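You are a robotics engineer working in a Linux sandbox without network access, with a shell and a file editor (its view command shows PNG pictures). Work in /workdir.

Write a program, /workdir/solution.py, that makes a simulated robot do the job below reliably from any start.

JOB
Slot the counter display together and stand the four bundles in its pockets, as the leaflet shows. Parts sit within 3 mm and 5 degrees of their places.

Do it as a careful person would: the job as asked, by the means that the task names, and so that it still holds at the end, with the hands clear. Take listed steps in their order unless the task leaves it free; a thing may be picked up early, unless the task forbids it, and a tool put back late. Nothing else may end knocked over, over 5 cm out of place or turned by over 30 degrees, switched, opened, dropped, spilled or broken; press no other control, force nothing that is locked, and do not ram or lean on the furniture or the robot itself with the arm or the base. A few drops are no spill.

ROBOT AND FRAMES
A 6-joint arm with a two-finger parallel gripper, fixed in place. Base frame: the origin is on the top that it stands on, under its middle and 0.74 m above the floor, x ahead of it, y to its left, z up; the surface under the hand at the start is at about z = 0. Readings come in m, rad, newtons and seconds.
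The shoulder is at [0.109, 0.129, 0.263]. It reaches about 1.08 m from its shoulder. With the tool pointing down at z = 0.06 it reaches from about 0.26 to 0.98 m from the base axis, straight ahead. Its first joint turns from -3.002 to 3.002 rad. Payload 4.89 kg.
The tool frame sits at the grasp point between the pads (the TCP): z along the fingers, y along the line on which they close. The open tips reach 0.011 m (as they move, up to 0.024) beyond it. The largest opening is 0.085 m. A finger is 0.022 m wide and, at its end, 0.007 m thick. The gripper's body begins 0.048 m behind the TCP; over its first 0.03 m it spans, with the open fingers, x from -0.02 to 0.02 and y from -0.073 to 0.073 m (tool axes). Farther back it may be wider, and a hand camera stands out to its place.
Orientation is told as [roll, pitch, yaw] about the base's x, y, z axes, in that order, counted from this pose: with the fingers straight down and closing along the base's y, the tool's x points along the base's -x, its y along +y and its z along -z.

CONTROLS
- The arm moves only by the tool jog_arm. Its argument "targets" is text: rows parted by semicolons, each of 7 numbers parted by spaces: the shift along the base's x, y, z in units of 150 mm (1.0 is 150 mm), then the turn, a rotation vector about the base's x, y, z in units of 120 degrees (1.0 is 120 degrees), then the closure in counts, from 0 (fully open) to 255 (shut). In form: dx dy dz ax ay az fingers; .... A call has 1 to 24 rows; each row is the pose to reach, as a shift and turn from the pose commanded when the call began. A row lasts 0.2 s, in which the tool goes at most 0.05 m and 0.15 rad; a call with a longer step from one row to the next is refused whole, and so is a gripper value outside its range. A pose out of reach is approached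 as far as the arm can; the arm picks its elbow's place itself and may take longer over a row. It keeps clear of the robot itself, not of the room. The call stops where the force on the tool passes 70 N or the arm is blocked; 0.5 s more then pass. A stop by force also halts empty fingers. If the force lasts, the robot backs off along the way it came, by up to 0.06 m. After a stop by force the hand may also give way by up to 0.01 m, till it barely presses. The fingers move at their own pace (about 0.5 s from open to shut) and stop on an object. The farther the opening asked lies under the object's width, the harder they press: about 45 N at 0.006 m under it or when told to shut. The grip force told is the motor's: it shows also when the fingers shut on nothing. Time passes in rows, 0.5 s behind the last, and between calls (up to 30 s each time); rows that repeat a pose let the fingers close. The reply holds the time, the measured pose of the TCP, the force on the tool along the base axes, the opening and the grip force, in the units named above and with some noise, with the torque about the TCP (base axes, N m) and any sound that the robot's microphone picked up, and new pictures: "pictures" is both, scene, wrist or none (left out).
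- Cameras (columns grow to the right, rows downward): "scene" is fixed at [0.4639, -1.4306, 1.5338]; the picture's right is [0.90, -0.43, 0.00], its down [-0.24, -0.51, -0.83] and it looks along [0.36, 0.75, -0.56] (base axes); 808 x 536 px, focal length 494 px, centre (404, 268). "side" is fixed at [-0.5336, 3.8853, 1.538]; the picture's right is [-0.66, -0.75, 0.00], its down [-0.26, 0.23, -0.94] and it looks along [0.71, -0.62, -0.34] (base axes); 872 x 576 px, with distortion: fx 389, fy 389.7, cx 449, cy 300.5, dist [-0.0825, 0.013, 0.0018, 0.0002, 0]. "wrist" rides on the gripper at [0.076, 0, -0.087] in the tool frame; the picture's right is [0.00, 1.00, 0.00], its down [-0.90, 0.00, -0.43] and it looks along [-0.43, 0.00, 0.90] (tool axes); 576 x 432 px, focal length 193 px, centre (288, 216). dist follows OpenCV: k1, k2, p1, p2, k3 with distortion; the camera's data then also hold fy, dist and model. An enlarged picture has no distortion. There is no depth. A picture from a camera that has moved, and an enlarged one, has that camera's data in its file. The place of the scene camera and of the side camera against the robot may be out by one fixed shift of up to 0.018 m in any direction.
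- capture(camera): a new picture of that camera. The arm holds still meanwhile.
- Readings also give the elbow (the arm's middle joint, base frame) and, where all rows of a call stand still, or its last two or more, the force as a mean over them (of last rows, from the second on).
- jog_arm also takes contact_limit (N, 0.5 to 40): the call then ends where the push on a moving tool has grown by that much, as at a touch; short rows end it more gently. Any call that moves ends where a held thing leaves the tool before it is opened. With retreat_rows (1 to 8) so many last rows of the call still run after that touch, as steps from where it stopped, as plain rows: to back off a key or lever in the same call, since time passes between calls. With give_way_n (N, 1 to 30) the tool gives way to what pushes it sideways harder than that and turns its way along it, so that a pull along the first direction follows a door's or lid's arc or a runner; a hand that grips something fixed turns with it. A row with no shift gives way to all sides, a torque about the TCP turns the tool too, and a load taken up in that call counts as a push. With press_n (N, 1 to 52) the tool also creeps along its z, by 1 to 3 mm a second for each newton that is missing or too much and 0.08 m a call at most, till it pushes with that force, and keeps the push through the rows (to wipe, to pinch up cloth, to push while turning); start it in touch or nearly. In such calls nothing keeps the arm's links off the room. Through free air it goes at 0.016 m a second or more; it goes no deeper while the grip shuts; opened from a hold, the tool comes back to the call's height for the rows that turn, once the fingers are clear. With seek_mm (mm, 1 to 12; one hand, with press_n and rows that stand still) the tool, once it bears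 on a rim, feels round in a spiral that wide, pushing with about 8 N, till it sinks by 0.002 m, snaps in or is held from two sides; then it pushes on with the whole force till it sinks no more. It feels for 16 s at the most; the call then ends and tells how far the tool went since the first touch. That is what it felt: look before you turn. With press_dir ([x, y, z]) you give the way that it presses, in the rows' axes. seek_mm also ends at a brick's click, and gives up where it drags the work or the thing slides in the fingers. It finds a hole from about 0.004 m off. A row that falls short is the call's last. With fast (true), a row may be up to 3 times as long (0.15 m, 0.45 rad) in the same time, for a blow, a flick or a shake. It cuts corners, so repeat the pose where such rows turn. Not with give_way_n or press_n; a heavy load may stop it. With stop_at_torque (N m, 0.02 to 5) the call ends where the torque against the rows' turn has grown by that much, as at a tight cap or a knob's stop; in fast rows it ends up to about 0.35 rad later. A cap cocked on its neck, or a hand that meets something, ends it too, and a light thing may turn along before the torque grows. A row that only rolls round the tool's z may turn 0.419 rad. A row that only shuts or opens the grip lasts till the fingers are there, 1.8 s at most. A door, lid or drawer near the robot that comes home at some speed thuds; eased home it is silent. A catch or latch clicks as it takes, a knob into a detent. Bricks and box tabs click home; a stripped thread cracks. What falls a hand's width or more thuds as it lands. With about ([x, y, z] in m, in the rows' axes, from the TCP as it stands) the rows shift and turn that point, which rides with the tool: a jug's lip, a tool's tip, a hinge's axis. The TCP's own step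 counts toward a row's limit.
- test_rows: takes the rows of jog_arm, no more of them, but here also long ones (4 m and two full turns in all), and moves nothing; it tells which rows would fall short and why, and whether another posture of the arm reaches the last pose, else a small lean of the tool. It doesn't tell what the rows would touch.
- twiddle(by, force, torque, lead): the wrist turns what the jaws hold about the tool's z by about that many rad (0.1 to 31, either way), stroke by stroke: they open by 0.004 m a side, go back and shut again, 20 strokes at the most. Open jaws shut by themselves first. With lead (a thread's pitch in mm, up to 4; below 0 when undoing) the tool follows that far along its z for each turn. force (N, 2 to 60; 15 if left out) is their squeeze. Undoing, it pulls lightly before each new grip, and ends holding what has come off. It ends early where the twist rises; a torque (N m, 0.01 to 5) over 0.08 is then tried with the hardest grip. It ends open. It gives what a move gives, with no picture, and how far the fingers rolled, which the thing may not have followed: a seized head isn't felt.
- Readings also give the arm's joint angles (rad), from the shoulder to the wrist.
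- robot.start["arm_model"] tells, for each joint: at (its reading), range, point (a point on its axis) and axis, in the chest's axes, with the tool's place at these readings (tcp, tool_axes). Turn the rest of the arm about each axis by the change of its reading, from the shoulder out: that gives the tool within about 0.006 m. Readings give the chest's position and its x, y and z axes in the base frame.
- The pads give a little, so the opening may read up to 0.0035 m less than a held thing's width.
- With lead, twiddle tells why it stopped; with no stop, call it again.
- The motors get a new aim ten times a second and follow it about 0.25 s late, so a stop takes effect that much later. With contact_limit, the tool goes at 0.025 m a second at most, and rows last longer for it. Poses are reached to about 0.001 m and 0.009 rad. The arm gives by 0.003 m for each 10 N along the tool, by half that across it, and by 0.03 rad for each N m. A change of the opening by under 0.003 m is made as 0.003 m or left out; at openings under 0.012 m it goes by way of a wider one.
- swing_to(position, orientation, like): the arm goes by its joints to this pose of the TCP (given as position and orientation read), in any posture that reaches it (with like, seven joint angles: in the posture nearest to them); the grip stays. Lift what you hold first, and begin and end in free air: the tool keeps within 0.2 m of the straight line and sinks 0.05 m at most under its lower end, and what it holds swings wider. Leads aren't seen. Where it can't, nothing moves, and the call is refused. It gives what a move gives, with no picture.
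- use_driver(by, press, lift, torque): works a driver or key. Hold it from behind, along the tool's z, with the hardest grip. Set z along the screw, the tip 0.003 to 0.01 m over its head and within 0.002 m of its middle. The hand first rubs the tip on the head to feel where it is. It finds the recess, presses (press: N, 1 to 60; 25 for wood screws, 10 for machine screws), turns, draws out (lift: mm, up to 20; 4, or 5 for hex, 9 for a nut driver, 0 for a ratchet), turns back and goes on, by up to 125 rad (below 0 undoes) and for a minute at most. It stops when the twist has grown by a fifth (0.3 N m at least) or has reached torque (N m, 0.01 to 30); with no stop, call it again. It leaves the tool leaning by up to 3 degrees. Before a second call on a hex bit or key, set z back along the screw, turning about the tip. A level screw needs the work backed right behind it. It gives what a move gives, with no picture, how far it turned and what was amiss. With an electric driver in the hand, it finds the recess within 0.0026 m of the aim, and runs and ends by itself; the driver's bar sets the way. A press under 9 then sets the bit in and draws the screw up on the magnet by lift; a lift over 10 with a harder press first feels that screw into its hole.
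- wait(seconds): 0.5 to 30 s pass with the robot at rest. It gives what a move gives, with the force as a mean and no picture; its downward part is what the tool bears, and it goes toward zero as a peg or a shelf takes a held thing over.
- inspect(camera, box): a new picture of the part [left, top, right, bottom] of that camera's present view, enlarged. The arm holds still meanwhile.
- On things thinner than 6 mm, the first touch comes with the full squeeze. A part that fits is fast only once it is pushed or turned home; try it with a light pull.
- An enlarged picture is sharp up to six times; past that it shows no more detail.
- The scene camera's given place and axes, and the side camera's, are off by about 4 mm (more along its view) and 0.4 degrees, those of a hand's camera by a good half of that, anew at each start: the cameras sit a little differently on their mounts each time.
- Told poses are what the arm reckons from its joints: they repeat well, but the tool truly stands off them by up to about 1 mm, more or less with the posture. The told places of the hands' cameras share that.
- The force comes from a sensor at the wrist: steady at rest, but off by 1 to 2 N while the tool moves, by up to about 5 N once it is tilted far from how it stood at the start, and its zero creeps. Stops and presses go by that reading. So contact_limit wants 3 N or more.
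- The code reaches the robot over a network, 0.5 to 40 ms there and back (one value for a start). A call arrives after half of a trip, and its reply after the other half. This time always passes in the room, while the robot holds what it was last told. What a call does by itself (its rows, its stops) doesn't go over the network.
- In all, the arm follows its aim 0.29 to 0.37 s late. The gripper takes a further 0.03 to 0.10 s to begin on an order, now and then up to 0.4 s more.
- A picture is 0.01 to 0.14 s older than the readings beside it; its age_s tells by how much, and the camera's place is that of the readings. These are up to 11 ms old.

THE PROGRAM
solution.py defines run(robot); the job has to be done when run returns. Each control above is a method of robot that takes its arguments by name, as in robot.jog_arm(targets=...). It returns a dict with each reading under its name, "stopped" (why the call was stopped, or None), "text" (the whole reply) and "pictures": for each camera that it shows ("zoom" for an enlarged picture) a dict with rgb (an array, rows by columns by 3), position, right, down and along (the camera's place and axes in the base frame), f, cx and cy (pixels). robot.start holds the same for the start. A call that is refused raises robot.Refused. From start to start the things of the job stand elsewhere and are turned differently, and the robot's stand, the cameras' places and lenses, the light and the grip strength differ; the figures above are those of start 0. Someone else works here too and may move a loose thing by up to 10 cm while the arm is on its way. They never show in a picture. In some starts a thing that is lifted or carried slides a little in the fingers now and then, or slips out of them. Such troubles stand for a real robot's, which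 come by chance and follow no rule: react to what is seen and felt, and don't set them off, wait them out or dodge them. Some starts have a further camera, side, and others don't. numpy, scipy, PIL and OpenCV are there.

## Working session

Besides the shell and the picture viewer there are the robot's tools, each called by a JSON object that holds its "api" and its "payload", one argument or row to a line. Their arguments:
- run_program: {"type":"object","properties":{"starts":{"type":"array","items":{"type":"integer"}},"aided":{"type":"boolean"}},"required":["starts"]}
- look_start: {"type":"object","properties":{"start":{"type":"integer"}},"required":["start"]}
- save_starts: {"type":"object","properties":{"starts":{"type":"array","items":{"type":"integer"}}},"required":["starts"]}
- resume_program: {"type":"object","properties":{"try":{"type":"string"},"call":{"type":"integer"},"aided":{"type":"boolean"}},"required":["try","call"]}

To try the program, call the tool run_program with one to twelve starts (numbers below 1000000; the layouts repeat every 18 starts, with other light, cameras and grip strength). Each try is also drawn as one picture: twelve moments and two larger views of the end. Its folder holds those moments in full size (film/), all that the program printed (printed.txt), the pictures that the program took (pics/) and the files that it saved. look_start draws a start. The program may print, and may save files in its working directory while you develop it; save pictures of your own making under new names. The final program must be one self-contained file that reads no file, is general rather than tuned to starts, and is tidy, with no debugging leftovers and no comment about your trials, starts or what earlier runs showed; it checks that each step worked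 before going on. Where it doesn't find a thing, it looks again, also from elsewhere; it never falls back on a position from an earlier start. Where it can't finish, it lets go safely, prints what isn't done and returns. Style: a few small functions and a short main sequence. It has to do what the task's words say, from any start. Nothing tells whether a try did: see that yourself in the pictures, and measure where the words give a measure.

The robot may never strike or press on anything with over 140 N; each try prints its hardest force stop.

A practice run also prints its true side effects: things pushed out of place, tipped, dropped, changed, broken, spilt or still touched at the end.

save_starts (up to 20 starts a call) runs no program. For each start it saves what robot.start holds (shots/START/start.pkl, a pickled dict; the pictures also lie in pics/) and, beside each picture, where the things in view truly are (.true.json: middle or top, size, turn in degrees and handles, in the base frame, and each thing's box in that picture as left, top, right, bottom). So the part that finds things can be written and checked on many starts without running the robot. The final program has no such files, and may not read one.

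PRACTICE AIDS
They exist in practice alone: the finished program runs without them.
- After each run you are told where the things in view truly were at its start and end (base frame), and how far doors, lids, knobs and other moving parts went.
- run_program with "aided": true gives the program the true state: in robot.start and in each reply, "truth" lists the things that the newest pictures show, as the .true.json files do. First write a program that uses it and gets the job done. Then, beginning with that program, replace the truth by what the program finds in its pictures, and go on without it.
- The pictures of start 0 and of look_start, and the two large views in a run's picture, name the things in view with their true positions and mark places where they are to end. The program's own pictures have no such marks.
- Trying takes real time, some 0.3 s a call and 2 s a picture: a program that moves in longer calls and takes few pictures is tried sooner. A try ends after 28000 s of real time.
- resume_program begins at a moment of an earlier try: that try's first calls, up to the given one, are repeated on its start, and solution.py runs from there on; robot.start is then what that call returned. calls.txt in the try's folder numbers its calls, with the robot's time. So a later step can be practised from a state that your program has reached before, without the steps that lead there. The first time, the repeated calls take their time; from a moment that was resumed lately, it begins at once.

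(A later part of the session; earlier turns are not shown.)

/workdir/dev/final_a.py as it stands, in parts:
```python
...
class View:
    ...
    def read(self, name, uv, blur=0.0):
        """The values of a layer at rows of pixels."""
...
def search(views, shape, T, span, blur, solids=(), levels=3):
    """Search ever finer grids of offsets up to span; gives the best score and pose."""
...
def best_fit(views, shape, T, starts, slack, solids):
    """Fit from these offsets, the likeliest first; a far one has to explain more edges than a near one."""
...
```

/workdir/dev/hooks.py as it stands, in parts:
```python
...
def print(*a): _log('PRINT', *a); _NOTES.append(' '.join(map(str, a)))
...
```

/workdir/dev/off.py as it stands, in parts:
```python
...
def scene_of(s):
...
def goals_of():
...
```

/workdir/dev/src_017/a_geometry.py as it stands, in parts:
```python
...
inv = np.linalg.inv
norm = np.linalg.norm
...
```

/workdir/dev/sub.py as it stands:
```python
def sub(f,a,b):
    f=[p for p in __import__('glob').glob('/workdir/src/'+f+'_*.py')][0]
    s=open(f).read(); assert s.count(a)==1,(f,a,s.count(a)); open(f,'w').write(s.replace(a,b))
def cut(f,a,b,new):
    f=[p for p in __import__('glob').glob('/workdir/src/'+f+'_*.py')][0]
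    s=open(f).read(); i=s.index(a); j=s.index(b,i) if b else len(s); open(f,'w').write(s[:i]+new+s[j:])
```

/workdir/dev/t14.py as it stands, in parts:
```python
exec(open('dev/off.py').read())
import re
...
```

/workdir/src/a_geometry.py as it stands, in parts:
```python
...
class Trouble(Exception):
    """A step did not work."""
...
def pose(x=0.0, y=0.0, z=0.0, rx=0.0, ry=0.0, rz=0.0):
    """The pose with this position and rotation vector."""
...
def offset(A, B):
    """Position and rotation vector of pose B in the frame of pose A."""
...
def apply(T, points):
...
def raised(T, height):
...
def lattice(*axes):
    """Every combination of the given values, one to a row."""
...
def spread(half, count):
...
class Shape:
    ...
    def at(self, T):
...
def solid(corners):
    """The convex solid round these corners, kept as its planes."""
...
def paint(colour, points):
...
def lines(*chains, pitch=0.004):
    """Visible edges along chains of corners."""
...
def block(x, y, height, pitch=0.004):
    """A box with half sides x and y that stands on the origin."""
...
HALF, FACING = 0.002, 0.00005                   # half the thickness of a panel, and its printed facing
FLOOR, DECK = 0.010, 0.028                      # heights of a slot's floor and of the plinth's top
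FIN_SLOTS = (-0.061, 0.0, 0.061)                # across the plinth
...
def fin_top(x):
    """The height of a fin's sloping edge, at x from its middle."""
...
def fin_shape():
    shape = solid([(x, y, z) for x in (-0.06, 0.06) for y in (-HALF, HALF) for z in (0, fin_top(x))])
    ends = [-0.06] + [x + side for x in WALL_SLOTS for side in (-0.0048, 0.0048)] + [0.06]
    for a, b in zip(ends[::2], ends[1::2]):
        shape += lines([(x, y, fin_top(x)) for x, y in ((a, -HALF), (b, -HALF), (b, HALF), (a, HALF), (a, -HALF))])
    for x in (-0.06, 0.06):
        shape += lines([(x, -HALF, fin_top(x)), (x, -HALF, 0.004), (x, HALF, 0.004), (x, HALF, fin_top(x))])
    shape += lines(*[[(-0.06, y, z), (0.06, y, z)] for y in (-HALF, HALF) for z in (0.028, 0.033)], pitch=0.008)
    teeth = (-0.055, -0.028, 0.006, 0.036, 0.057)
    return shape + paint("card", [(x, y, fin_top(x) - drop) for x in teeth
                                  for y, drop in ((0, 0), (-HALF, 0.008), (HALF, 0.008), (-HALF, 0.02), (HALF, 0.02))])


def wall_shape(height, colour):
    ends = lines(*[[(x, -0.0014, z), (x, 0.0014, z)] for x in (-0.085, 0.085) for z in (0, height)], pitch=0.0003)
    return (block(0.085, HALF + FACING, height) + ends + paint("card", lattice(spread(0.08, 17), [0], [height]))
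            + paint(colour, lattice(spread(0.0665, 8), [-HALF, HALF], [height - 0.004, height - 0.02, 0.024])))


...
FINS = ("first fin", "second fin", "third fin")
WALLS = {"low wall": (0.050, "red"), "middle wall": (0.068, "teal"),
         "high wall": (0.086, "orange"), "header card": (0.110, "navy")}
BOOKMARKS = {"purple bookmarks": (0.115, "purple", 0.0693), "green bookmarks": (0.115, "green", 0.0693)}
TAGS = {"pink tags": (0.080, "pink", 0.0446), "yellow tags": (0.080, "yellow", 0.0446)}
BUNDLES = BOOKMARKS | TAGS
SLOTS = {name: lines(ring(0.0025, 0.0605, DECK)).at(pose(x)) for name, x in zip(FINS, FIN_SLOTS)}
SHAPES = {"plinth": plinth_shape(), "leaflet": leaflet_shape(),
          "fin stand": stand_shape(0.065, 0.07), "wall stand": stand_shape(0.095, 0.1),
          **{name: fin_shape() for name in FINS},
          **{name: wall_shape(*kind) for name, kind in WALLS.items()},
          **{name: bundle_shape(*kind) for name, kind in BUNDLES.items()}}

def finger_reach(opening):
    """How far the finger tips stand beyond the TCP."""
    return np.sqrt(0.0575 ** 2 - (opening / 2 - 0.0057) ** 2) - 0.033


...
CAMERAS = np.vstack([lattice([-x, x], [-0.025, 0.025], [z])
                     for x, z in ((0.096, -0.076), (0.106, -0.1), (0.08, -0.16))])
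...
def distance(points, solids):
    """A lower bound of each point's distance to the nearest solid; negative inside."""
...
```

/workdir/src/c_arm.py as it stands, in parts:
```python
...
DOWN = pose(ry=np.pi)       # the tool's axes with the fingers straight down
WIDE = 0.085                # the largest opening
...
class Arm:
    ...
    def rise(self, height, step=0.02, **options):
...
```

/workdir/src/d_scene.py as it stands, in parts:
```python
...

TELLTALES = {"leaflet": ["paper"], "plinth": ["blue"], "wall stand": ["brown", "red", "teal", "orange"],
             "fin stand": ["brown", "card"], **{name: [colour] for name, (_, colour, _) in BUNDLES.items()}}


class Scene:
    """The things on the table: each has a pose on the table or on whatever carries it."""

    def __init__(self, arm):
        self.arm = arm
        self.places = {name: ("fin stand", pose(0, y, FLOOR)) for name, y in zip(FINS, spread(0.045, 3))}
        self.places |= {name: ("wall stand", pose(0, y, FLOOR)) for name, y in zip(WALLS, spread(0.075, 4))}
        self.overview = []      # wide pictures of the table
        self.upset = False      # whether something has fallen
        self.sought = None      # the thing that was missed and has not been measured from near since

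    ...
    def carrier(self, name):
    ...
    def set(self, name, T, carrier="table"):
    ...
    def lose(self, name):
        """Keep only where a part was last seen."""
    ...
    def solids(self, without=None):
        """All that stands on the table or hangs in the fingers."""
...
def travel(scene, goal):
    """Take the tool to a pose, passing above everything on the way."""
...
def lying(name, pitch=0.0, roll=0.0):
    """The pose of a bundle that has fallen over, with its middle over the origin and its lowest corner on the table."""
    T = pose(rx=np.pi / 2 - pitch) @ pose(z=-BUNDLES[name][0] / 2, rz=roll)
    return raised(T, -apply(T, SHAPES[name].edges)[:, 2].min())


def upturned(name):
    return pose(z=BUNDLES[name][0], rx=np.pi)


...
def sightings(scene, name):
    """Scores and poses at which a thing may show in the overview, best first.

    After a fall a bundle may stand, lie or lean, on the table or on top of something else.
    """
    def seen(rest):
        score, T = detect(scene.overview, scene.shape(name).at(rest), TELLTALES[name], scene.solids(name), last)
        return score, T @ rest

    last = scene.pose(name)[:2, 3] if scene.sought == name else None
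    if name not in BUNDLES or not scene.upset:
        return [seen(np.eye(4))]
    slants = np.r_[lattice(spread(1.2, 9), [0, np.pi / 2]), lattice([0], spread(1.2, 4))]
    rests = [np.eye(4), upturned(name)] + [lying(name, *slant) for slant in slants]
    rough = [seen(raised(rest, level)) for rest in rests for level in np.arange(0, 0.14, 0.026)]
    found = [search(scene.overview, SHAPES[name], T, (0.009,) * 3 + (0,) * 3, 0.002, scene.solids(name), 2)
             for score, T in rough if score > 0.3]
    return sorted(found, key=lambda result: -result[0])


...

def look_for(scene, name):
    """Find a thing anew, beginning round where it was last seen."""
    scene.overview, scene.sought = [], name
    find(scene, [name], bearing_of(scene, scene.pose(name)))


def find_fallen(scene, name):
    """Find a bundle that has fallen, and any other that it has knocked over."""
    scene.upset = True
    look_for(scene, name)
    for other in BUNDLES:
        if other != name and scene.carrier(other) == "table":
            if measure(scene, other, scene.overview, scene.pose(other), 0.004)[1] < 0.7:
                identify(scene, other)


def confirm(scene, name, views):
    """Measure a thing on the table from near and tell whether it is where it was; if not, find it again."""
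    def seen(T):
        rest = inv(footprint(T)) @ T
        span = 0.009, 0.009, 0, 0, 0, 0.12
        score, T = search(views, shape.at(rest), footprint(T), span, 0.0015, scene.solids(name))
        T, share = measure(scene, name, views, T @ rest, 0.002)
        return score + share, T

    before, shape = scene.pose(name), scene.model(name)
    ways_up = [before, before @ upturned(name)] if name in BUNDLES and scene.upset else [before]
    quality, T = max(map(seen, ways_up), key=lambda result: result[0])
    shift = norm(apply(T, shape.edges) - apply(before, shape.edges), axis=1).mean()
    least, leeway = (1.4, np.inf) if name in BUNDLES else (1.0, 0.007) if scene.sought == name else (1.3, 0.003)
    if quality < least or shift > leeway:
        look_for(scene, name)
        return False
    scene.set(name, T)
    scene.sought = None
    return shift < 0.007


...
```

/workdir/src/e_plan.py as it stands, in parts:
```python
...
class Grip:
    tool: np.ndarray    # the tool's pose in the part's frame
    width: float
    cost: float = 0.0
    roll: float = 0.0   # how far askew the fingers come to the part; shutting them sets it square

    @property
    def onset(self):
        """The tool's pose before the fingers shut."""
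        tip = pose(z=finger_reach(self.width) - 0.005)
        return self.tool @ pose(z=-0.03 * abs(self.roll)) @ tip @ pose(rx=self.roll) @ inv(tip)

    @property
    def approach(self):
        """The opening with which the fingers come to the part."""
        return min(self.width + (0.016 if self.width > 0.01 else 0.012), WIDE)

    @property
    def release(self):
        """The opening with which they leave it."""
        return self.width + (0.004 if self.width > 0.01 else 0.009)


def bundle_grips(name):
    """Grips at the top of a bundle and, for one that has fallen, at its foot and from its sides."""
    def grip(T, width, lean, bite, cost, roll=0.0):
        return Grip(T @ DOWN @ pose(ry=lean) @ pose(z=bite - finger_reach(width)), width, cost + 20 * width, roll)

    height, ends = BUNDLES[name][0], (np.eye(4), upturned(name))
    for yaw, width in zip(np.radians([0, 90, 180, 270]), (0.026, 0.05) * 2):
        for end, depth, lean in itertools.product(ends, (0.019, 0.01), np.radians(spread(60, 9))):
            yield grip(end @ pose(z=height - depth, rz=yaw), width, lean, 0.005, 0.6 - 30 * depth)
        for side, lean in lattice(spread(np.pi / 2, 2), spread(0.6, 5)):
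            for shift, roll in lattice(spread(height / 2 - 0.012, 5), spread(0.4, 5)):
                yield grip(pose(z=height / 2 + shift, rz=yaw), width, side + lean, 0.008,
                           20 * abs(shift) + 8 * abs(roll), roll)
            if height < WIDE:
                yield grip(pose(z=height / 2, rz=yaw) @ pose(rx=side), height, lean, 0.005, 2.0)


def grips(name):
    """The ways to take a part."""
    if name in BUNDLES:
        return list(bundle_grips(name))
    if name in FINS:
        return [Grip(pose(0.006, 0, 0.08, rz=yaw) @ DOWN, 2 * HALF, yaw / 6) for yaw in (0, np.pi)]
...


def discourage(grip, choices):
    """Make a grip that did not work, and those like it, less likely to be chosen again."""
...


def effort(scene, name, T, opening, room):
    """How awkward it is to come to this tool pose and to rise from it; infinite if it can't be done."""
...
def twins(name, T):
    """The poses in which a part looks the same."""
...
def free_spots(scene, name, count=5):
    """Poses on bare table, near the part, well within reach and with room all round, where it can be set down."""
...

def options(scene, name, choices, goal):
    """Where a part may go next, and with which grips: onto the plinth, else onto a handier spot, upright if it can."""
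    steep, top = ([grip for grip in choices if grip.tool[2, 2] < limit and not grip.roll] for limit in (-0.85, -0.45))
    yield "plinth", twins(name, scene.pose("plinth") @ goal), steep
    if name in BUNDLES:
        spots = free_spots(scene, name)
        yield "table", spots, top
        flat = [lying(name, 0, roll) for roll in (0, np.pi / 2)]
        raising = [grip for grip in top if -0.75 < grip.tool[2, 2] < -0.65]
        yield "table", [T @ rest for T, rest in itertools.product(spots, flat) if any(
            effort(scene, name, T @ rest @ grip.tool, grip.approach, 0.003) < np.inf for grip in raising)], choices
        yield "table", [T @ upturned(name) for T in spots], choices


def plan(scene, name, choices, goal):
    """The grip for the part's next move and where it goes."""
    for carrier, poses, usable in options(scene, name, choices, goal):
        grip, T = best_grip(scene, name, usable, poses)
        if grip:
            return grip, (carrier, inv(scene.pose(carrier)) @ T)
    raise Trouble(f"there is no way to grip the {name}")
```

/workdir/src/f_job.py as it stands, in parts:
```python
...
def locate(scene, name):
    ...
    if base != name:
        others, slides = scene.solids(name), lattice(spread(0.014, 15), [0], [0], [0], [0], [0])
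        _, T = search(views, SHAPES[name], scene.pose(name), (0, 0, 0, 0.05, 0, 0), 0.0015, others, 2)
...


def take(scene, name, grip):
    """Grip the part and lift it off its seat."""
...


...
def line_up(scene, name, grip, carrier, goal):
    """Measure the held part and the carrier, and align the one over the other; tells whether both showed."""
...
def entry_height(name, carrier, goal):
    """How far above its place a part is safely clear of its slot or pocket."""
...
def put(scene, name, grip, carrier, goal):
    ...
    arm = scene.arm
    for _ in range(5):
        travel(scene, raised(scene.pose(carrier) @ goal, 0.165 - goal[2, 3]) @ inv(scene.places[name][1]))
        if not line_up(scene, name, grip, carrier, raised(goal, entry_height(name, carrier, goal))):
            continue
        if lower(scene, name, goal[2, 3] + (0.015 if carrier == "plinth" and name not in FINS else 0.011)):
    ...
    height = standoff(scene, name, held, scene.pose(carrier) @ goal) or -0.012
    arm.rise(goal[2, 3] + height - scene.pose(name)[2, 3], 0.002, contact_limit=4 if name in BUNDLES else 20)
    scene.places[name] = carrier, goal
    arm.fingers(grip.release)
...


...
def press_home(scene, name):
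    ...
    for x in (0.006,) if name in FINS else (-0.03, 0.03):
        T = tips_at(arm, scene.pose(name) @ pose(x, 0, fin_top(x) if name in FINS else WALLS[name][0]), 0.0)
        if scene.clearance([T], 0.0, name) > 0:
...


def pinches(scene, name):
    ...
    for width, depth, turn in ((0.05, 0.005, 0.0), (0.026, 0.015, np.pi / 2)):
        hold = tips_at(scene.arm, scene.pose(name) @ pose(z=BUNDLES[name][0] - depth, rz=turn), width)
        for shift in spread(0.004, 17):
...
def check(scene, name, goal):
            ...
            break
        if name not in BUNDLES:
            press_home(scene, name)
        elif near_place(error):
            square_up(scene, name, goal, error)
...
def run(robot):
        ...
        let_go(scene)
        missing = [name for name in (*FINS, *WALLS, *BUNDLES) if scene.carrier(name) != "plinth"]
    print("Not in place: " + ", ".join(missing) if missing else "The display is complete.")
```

```bash
cd /workdir && cp -r src dev/src_026 && python3 - <<'E'
exec(open('dev/sub.py').read())
# models
sub('a','''for y in (-HALF, HALF) for z in (0.028, 0.033)], pitch=0.008)''','''for y in (-HALF, HALF) for z in (0, 0.028, 0.033)], pitch=0.008)''')
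sub('a','''    return (block(0.085, HALF + FACING, height) + ends + paint("card", lattice(spread(0.08, 17), [0], [height]))
''','''    slits = lines(*[[(x + side, y, 0.006), (x + side, y, 0.02)]
                    for x, side, y in lattice(FIN_SLOTS, [-0.0024, 0.0024], [-HALF, HALF])], pitch=0.002)
    return (block(0.085, HALF + FACING, height) + ends + slits
            + paint("card", lattice(spread(0.08, 17), [0], [height]))
''')
sub('a','BUNDLES = BOOKMARKS | TAGS\n','BUNDLES = BOOKMARKS | TAGS\nPARTS = (*FINS, *WALLS, *BUNDLES)\n')
sub('a','def finger_reach(','''def top_edge(name, x=0.0):
    """The height of a part, at x from its middle."""
    return fin_top(x) if name in FINS else (WALLS | BUNDLES)[name][0]


def finger_reach(''')
# scene
cut('d','TELLTALES =','class Scene','''TELLTALES = {"leaflet": ["paper"], "plinth": ["blue"], "wall stand": ["brown", "red", "teal", "orange"],
             "fin stand": ["brown", "card"], **{name: ["card"] for name in FINS},
             **{name: [kind[1]] for name, kind in (WALLS | BUNDLES).items()}}
HOMES = ({name: ("fin stand", pose(0, y, FLOOR)) for name, y in zip(FINS, spread(0.045, 3))}
         | {name: ("wall stand", pose(0, y, FLOOR)) for name, y in zip(WALLS, spread(0.075, 4))})


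''')
cut('d','        self.places = {name: ("fin stand"','        self.overview = []','        self.places = dict(HOMES)\n')
sub('d','"""The pose of a bundle that has fallen over,','"""The pose of a part that has fallen over,')
sub('d','pose(z=-BUNDLES[name][0] / 2, rz=roll)','pose(z=-top_edge(name) / 2, rz=roll)')
sub('d','pose(z=BUNDLES[name][0], rx=np.pi)','pose(z=top_edge(name), rx=np.pi)')
sub('d','After a fall a bundle may','After a fall a part may')
sub('d','    if name not in BUNDLES or not scene.upset:','    if name not in PARTS or not scene.upset:')
sub('d','''    slants = np.r_[lattice(spread(1.2, 9), [0, np.pi / 2]), lattice([0], spread(1.2, 4))]
''','''    side, askew = (np.pi / 2, 1.2) if name in BUNDLES else (np.pi, 0.5)
    slants = np.r_[lattice(spread(1.2, 9), [0, side]), lattice([0], spread(askew, 4))]
''')
sub('d','"""Find a bundle that has fallen, and any other that it has knocked over."""','"""Find a part that has fallen, and any bundle that it has knocked over."""')
sub('d','''    look_for(scene, name)
    for other in BUNDLES:''','''    look_for(scene, name)
    for stand, T in seats(scene, name, np.eye(4)):
        if norm(offset(T, scene.pose(name)) * (0.2, 1, 1, 0.05, 0.05, 0.05)) < 0.008:
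            scene.set(name, T, stand)
    for other in BUNDLES:''')
sub('d','def find_fallen(','''def seats(scene, name, rest):
    """A panel's stand, with each pose in which the panel could rest like this in one of its free slots."""
    return [(stand, scene.pose(stand) @ T @ pose(rz=yaw) @ rest)
            for other, (stand, T) in HOMES.items() for yaw in (0, np.pi)
            if name in HOMES and stand == HOMES[name][0] and (other == name or scene.carrier(other) != stand)]


def find_fallen(''')
sub('d','if name in BUNDLES and scene.upset else [before]','if name in PARTS and scene.upset else [before]')
sub('d','(1.4, np.inf) if name in BUNDLES else','(1.4, np.inf) if name in PARTS else')
# grips
cut('e','def grips(name)','def discourage','''def panel_grips(name):
    """Grips for a panel that has fallen: by its faces from all round, and by its edges for when it lies flat."""
    shape, body = SHAPES[name], solid(CAMERAS).solids
    end = shape.edges[:, 0].max() - 0.008
    for x, level, turn, yaw in lattice([-end, -0.03, 0.03, end], [0, 0.5, 1], np.radians(range(0, 360, 15)), [0, np.pi]):
        spot = pose(x, 0, 0.008 + level * (top_edge(name, x) - 0.016), ry=turn)
        tool = spot @ pose(z=0.004 - finger_reach(2 * HALF), rz=yaw)
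        from_outside = distance(apply(spot, [(0, 0, -0.018)]), shape.solids)[0] > 0
        if from_outside and distance(apply(inv(tool), shape.edges), body).min() > 0.01:
            yield Grip(tool, 2 * HALF, 1 + 10 * abs(x), makeshift=True)
    for x, side, lean, yaw in lattice(spread(0.045, 3), spread(np.pi / 2, 2), np.radians(spread(45, 7)), [0, np.pi]):
        width = top_edge(name, x + 0.011)
        spot = pose(x, 0, width / 2, rx=side) @ pose(z=HALF - 0.011 * abs(np.sin(lean)), ry=lean)
        if width < WIDE - 0.01:
            yield Grip(spot @ pose(z=-finger_reach(width), rz=yaw), width, 4 + 10 * abs(x), makeshift=True)


def grips(name):
    """The ways to take a part."""
    if name in BUNDLES:
        return list(bundle_grips(name))
    if name in FINS:
        usual = [Grip(pose(0.006, 0, 0.08, rz=yaw) @ DOWN, 2 * HALF, yaw / 6) for yaw in (0, np.pi)]
    else:
        height = top_edge(name) + (0.004 if top_edge(name) < 0.08 else -0.004)
        usual = [Grip(pose(rz=yaw) @ pose(-0.021, 0, height) @ DOWN, 2 * HALF) for yaw in (0, np.pi)]
    return usual + list(panel_grips(name))


''')
sub('e','''    roll: float = 0.0   # how far askew the fingers come to the part; shutting them sets it square
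''','''    roll: float = 0.0           # how far askew the fingers come to the part; shutting them sets it square
    makeshift: bool = False     # whether it only serves to right the part
''')
sub('e',"    tool: np.ndarray    # the","    tool: np.ndarray            # the")
cut('e','def options(','def plan(','''def options(scene, name, choices, goal):
    """Where a part may go next, and with which grips: onto the plinth, else to a handier place, upright if it can."""
    square = [grip for grip in choices if not (grip.roll or grip.makeshift)]
    steep, top = ([grip for grip in square if grip.tool[2, 2] < limit] for limit in (-0.85, -0.45))
    yield "plinth", twins(name, scene.pose("plinth") @ goal), steep
    spots = free_spots(scene, name)
    if name in BUNDLES:
        yield "table", spots, top
        flat = [lying(name, 0, roll) for roll in (0, np.pi / 2)]
        raising = [grip for grip in top if -0.75 < grip.tool[2, 2] < -0.65]
        yield "table", [T @ rest for T, rest in itertools.product(spots, flat) if any(
            effort(scene, name, T @ rest @ grip.tool, grip.approach, 0.003) < np.inf for grip in raising)], choices
        yield "table", [T @ upturned(name) for T in spots], choices
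    else:
        on_end = [pose(rz=np.pi / 2) @ lying(name, 0, roll) for roll in spread(np.pi / 2, 2)]
        for rests in ([np.eye(4)], on_end):
            yield HOMES[name][0], [T for rest in rests for _, T in seats(scene, name, rest)], choices
        yield "table", [T @ lying(name, 0, roll) for T in spots for roll in (0, np.pi)], choices


''')
# job
cut('f','''        others, slides = scene.solids(name), lattice(spread(0.014''','def take','''        slot = scene.pose(base) @ pose(0, scene.places[name][1][1, 3], FLOOR)
        rest, others = inv(slot) @ scene.pose(name), scene.solids(name)
        shape, slides = SHAPES[name].at(rest), lattice(spread(0.014, 15), [0], [0], [0], [0], [0])
        _, T = search(views, shape, slot, (0, 0, 0, 0.05, 0, 0), 0.0015, others, 2)
        T, share = best_fit(views, shape, T, slides, (0.002, 0.0003, 0, 0.02, 0, 0.003), others)
        if share < 0.7:
            scene.lose(name)
            raise Trouble(f"the {name} does not show in the {base}")
        scene.set(name, T @ rest, base)


''')
sub('f','''    for _ in range(5):
        travel(scene, raised(scene.pose(carrier) @ goal, 0.165 - goal[2, 3]) @ inv(scene.places[name][1]))
        if not line_up(scene, name, grip, carrier, raised(goal, entry_height(name, carrier, goal))):
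''','''    for aside in 0.0006 * np.array([0, 0, 1, -1, 2, -2, 3, -3]):
        travel(scene, raised(scene.pose(carrier) @ goal, 0.165 - goal[2, 3]) @ inv(scene.places[name][1]))
        if not line_up(scene, name, grip, carrier, raised(goal @ pose(y=aside), entry_height(name, carrier, goal))):
''')
sub('f','''    arm.rise(goal[2, 3] + height - scene.pose(name)[2, 3], 0.002, contact_limit=4 if name in BUNDLES else 20)
''','''    push = 20 if carrier == "plinth" and name not in BUNDLES else 4
    arm.rise(goal[2, 3] + height - scene.pose(name)[2, 3], 0.002, contact_limit=push)
''')
sub('f','''            if name not in BUNDLES:
                break
''','')
sub('f','fin_top(x) if name in FINS else WALLS[name][0])','top_edge(name, x))')
sub('f','BUNDLES[name][0] - depth','top_edge(name) - depth')
sub('f','(*FINS, *WALLS, *BUNDLES)','PARTS')
sub('e','height, ends = BUNDLES[name][0],','height, ends = top_edge(name),')
E
cat > dev/t16.py <<'E'
# plan the recovery of toppled panels
import sys; A=sys.argv[1:]; sys.argv=['x']
exec(open('dev/off.py').read())
bare_table=lambda *a: 1.0
for s in map(int,A):
  G=goals_of()
  for name in [n for n in G if n not in BUNDLES]:
    for sg in (1,-1):
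        sc=scene_of(s)
        for n in list(G)[:list(G).index(name)]: sc.places[n]='plinth',G[n]
        H=sc.pose(name)@pose(0,-sg*.003,.016); O=sc.shape('table',name)
        for a in np.radians(np.arange(8,91,1.)):
            T=H@pose(rx=sg*a)@pose(y=sg*.0021); P=SHAPES[name].at(T)
            if distance(P.edges,O.solids).min()<-.0002 or distance(O.edges,P.solids).min()<0: break
        if a>1.56 and abs(apply(inv(sc.pose(HOMES[name][0]))@T,[0,0,top_edge(name)/2])[1])>(.07 if name in FINS else .1):
            T=H@pose(0,-sg*.06,-.026)@pose(rx=sg*a)@pose(y=sg*.0021)
        sc.set(name,T); out=[]; t0=time.time()
        for k in range(5):
            try: g,pl=plan(sc,name,grips(name),G[name])
            except Trouble: out.append('NONE'); break
            A_=sc.pose(name)@g.onset; sc.places[name]=pl; b=sc.pose(name)@g.tool
            out.append('%d:%d>%d%s%s'%(g.width*1000,np.degrees(np.arccos(min(1,-A_[2,2])))+.5,np.degrees(np.arccos(min(1,-b[2,2])))+.5,pl[0][0],'' if pl[1][2,2]>.5 else 'E'))
            if pl[0]=='plinth': break
        print(s,name,sg,'tilt %d z %d'%(np.degrees(a)+.5,T[2,3]*1000),' '.join(out),'%.0fs'%(time.time()-t0),flush=True)
E
(python3 dev/t16.py 2 > /tmp/a.txt 2>&1 &); timeout 550 python3 dev/t16.py 8; sleep 20; cat /tmp/a.txt
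```

```text
8 first fin 1 tilt 90 z 2 NONE 1s
8 first fin -1 tilt 22 z 26 NONE 1s
8 second fin 1 tilt 90 z 28 71:0>0tE NONE 5s
8 second fin -1 tilt 22 z 26 NONE 1s
8 third fin 1 tilt 90 z 28 71:0>0tE NONE 6s
8 third fin -1 tilt 46 z 27 NONE 1s
8 high wall 1 tilt 41 z 27 NONE 1s
8 high wall -1 tilt 32 z 27 NONE 2s
8 middle wall 1 tilt 53 z 27 NONE 2s
8 middle wall -1 tilt 90 z 28 NONE 2s
8 low wall 1 tilt 90 z 2 50:45>45wE 4:45>45w 4:0>0p 5s
8 low wall -1 tilt 90 z 28 50:45>45wE 4:45>45w 4:0>0p 5s
8 header card 1 tilt 90 z 28 NONE 0s
8 header card -1 tilt 90 z 2 NONE 0s
2 first fin 1 tilt 89 z 28 71:45>45fE 4:45>45f 4:0>0p 2s
2 first fin -1 tilt 22 z 26 NONE 2s
2 second fin 1 tilt 90 z 28 71:45>45fE 4:45>45f 4:0>0p 3s
2 second fin -1 tilt 22 z 26 NONE 2s
2 third fin 1 tilt 90 z 28 71:0>0tE 71:0>0tE 71:0>0tE 71:0>0tE 71:0>0tE 14s
2 third fin -1 tilt 90 z 2 71:0>0tE 71:0>0tE 71:0>0tE 71:0>0tE 71:0>0tE 14s
2 high wall 1 tilt 41 z 27 NONE 1s
2 high wall -1 tilt 32 z 27 NONE 2s
2 middle wall 1 tilt 53 z 27 NONE 2s
2 middle wall -1 tilt 90 z 28 NONE 2s
2 low wall 1 tilt 90 z 2 50:45>45wE 4:45>45w 4:0>0p 5s
```

```bash
cd /workdir && ls && ls dev src && cmp solution.py dev/final_a.py && echo same && wc -l solution.py src/* dev/src_026/*
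```

```text
dev
pics
runs
shots
solution.py
src
start0
v
dev:
base.py
e1.py
e2.py
e3.py
e4.py
final_a.py
hooks.py
j2.py
judge.py
lean.py
lg.sh
m1.py
mk.sh
moved.py
off.py
rec.py
slides.py
src_017
src_026
st.py
sub.py
t1.py
t10.py
t11.py
t12.py
t13.py
t14.py
t15.py
t16.py
t2.py
t3.py
t4.py
t5.py
t6.py
t7.py
t8.py
t9.py
u.py
x_drop.py
x_move.py
x_off.py
x_probe.py

src:
a_geometry.py
b_vision.py
c_arm.py
d_scene.py
e_plan.py
f_job.py
same
  1348 solution.py
   249 src/a_geometry.py
   274 src/b_vision.py
   144 src/c_arm.py
   274 src/d_scene.py
   166 src/e_plan.py
   291 src/f_job.py
   240 dev/src_026/a_geometry.py
   274 dev/src_026/b_vision.py
   144 dev/src_026/c_arm.py
   261 dev/src_026/d_scene.py
   140 dev/src_026/e_plan.py
   289 dev/src_026/f_job.py
  4094 total
```

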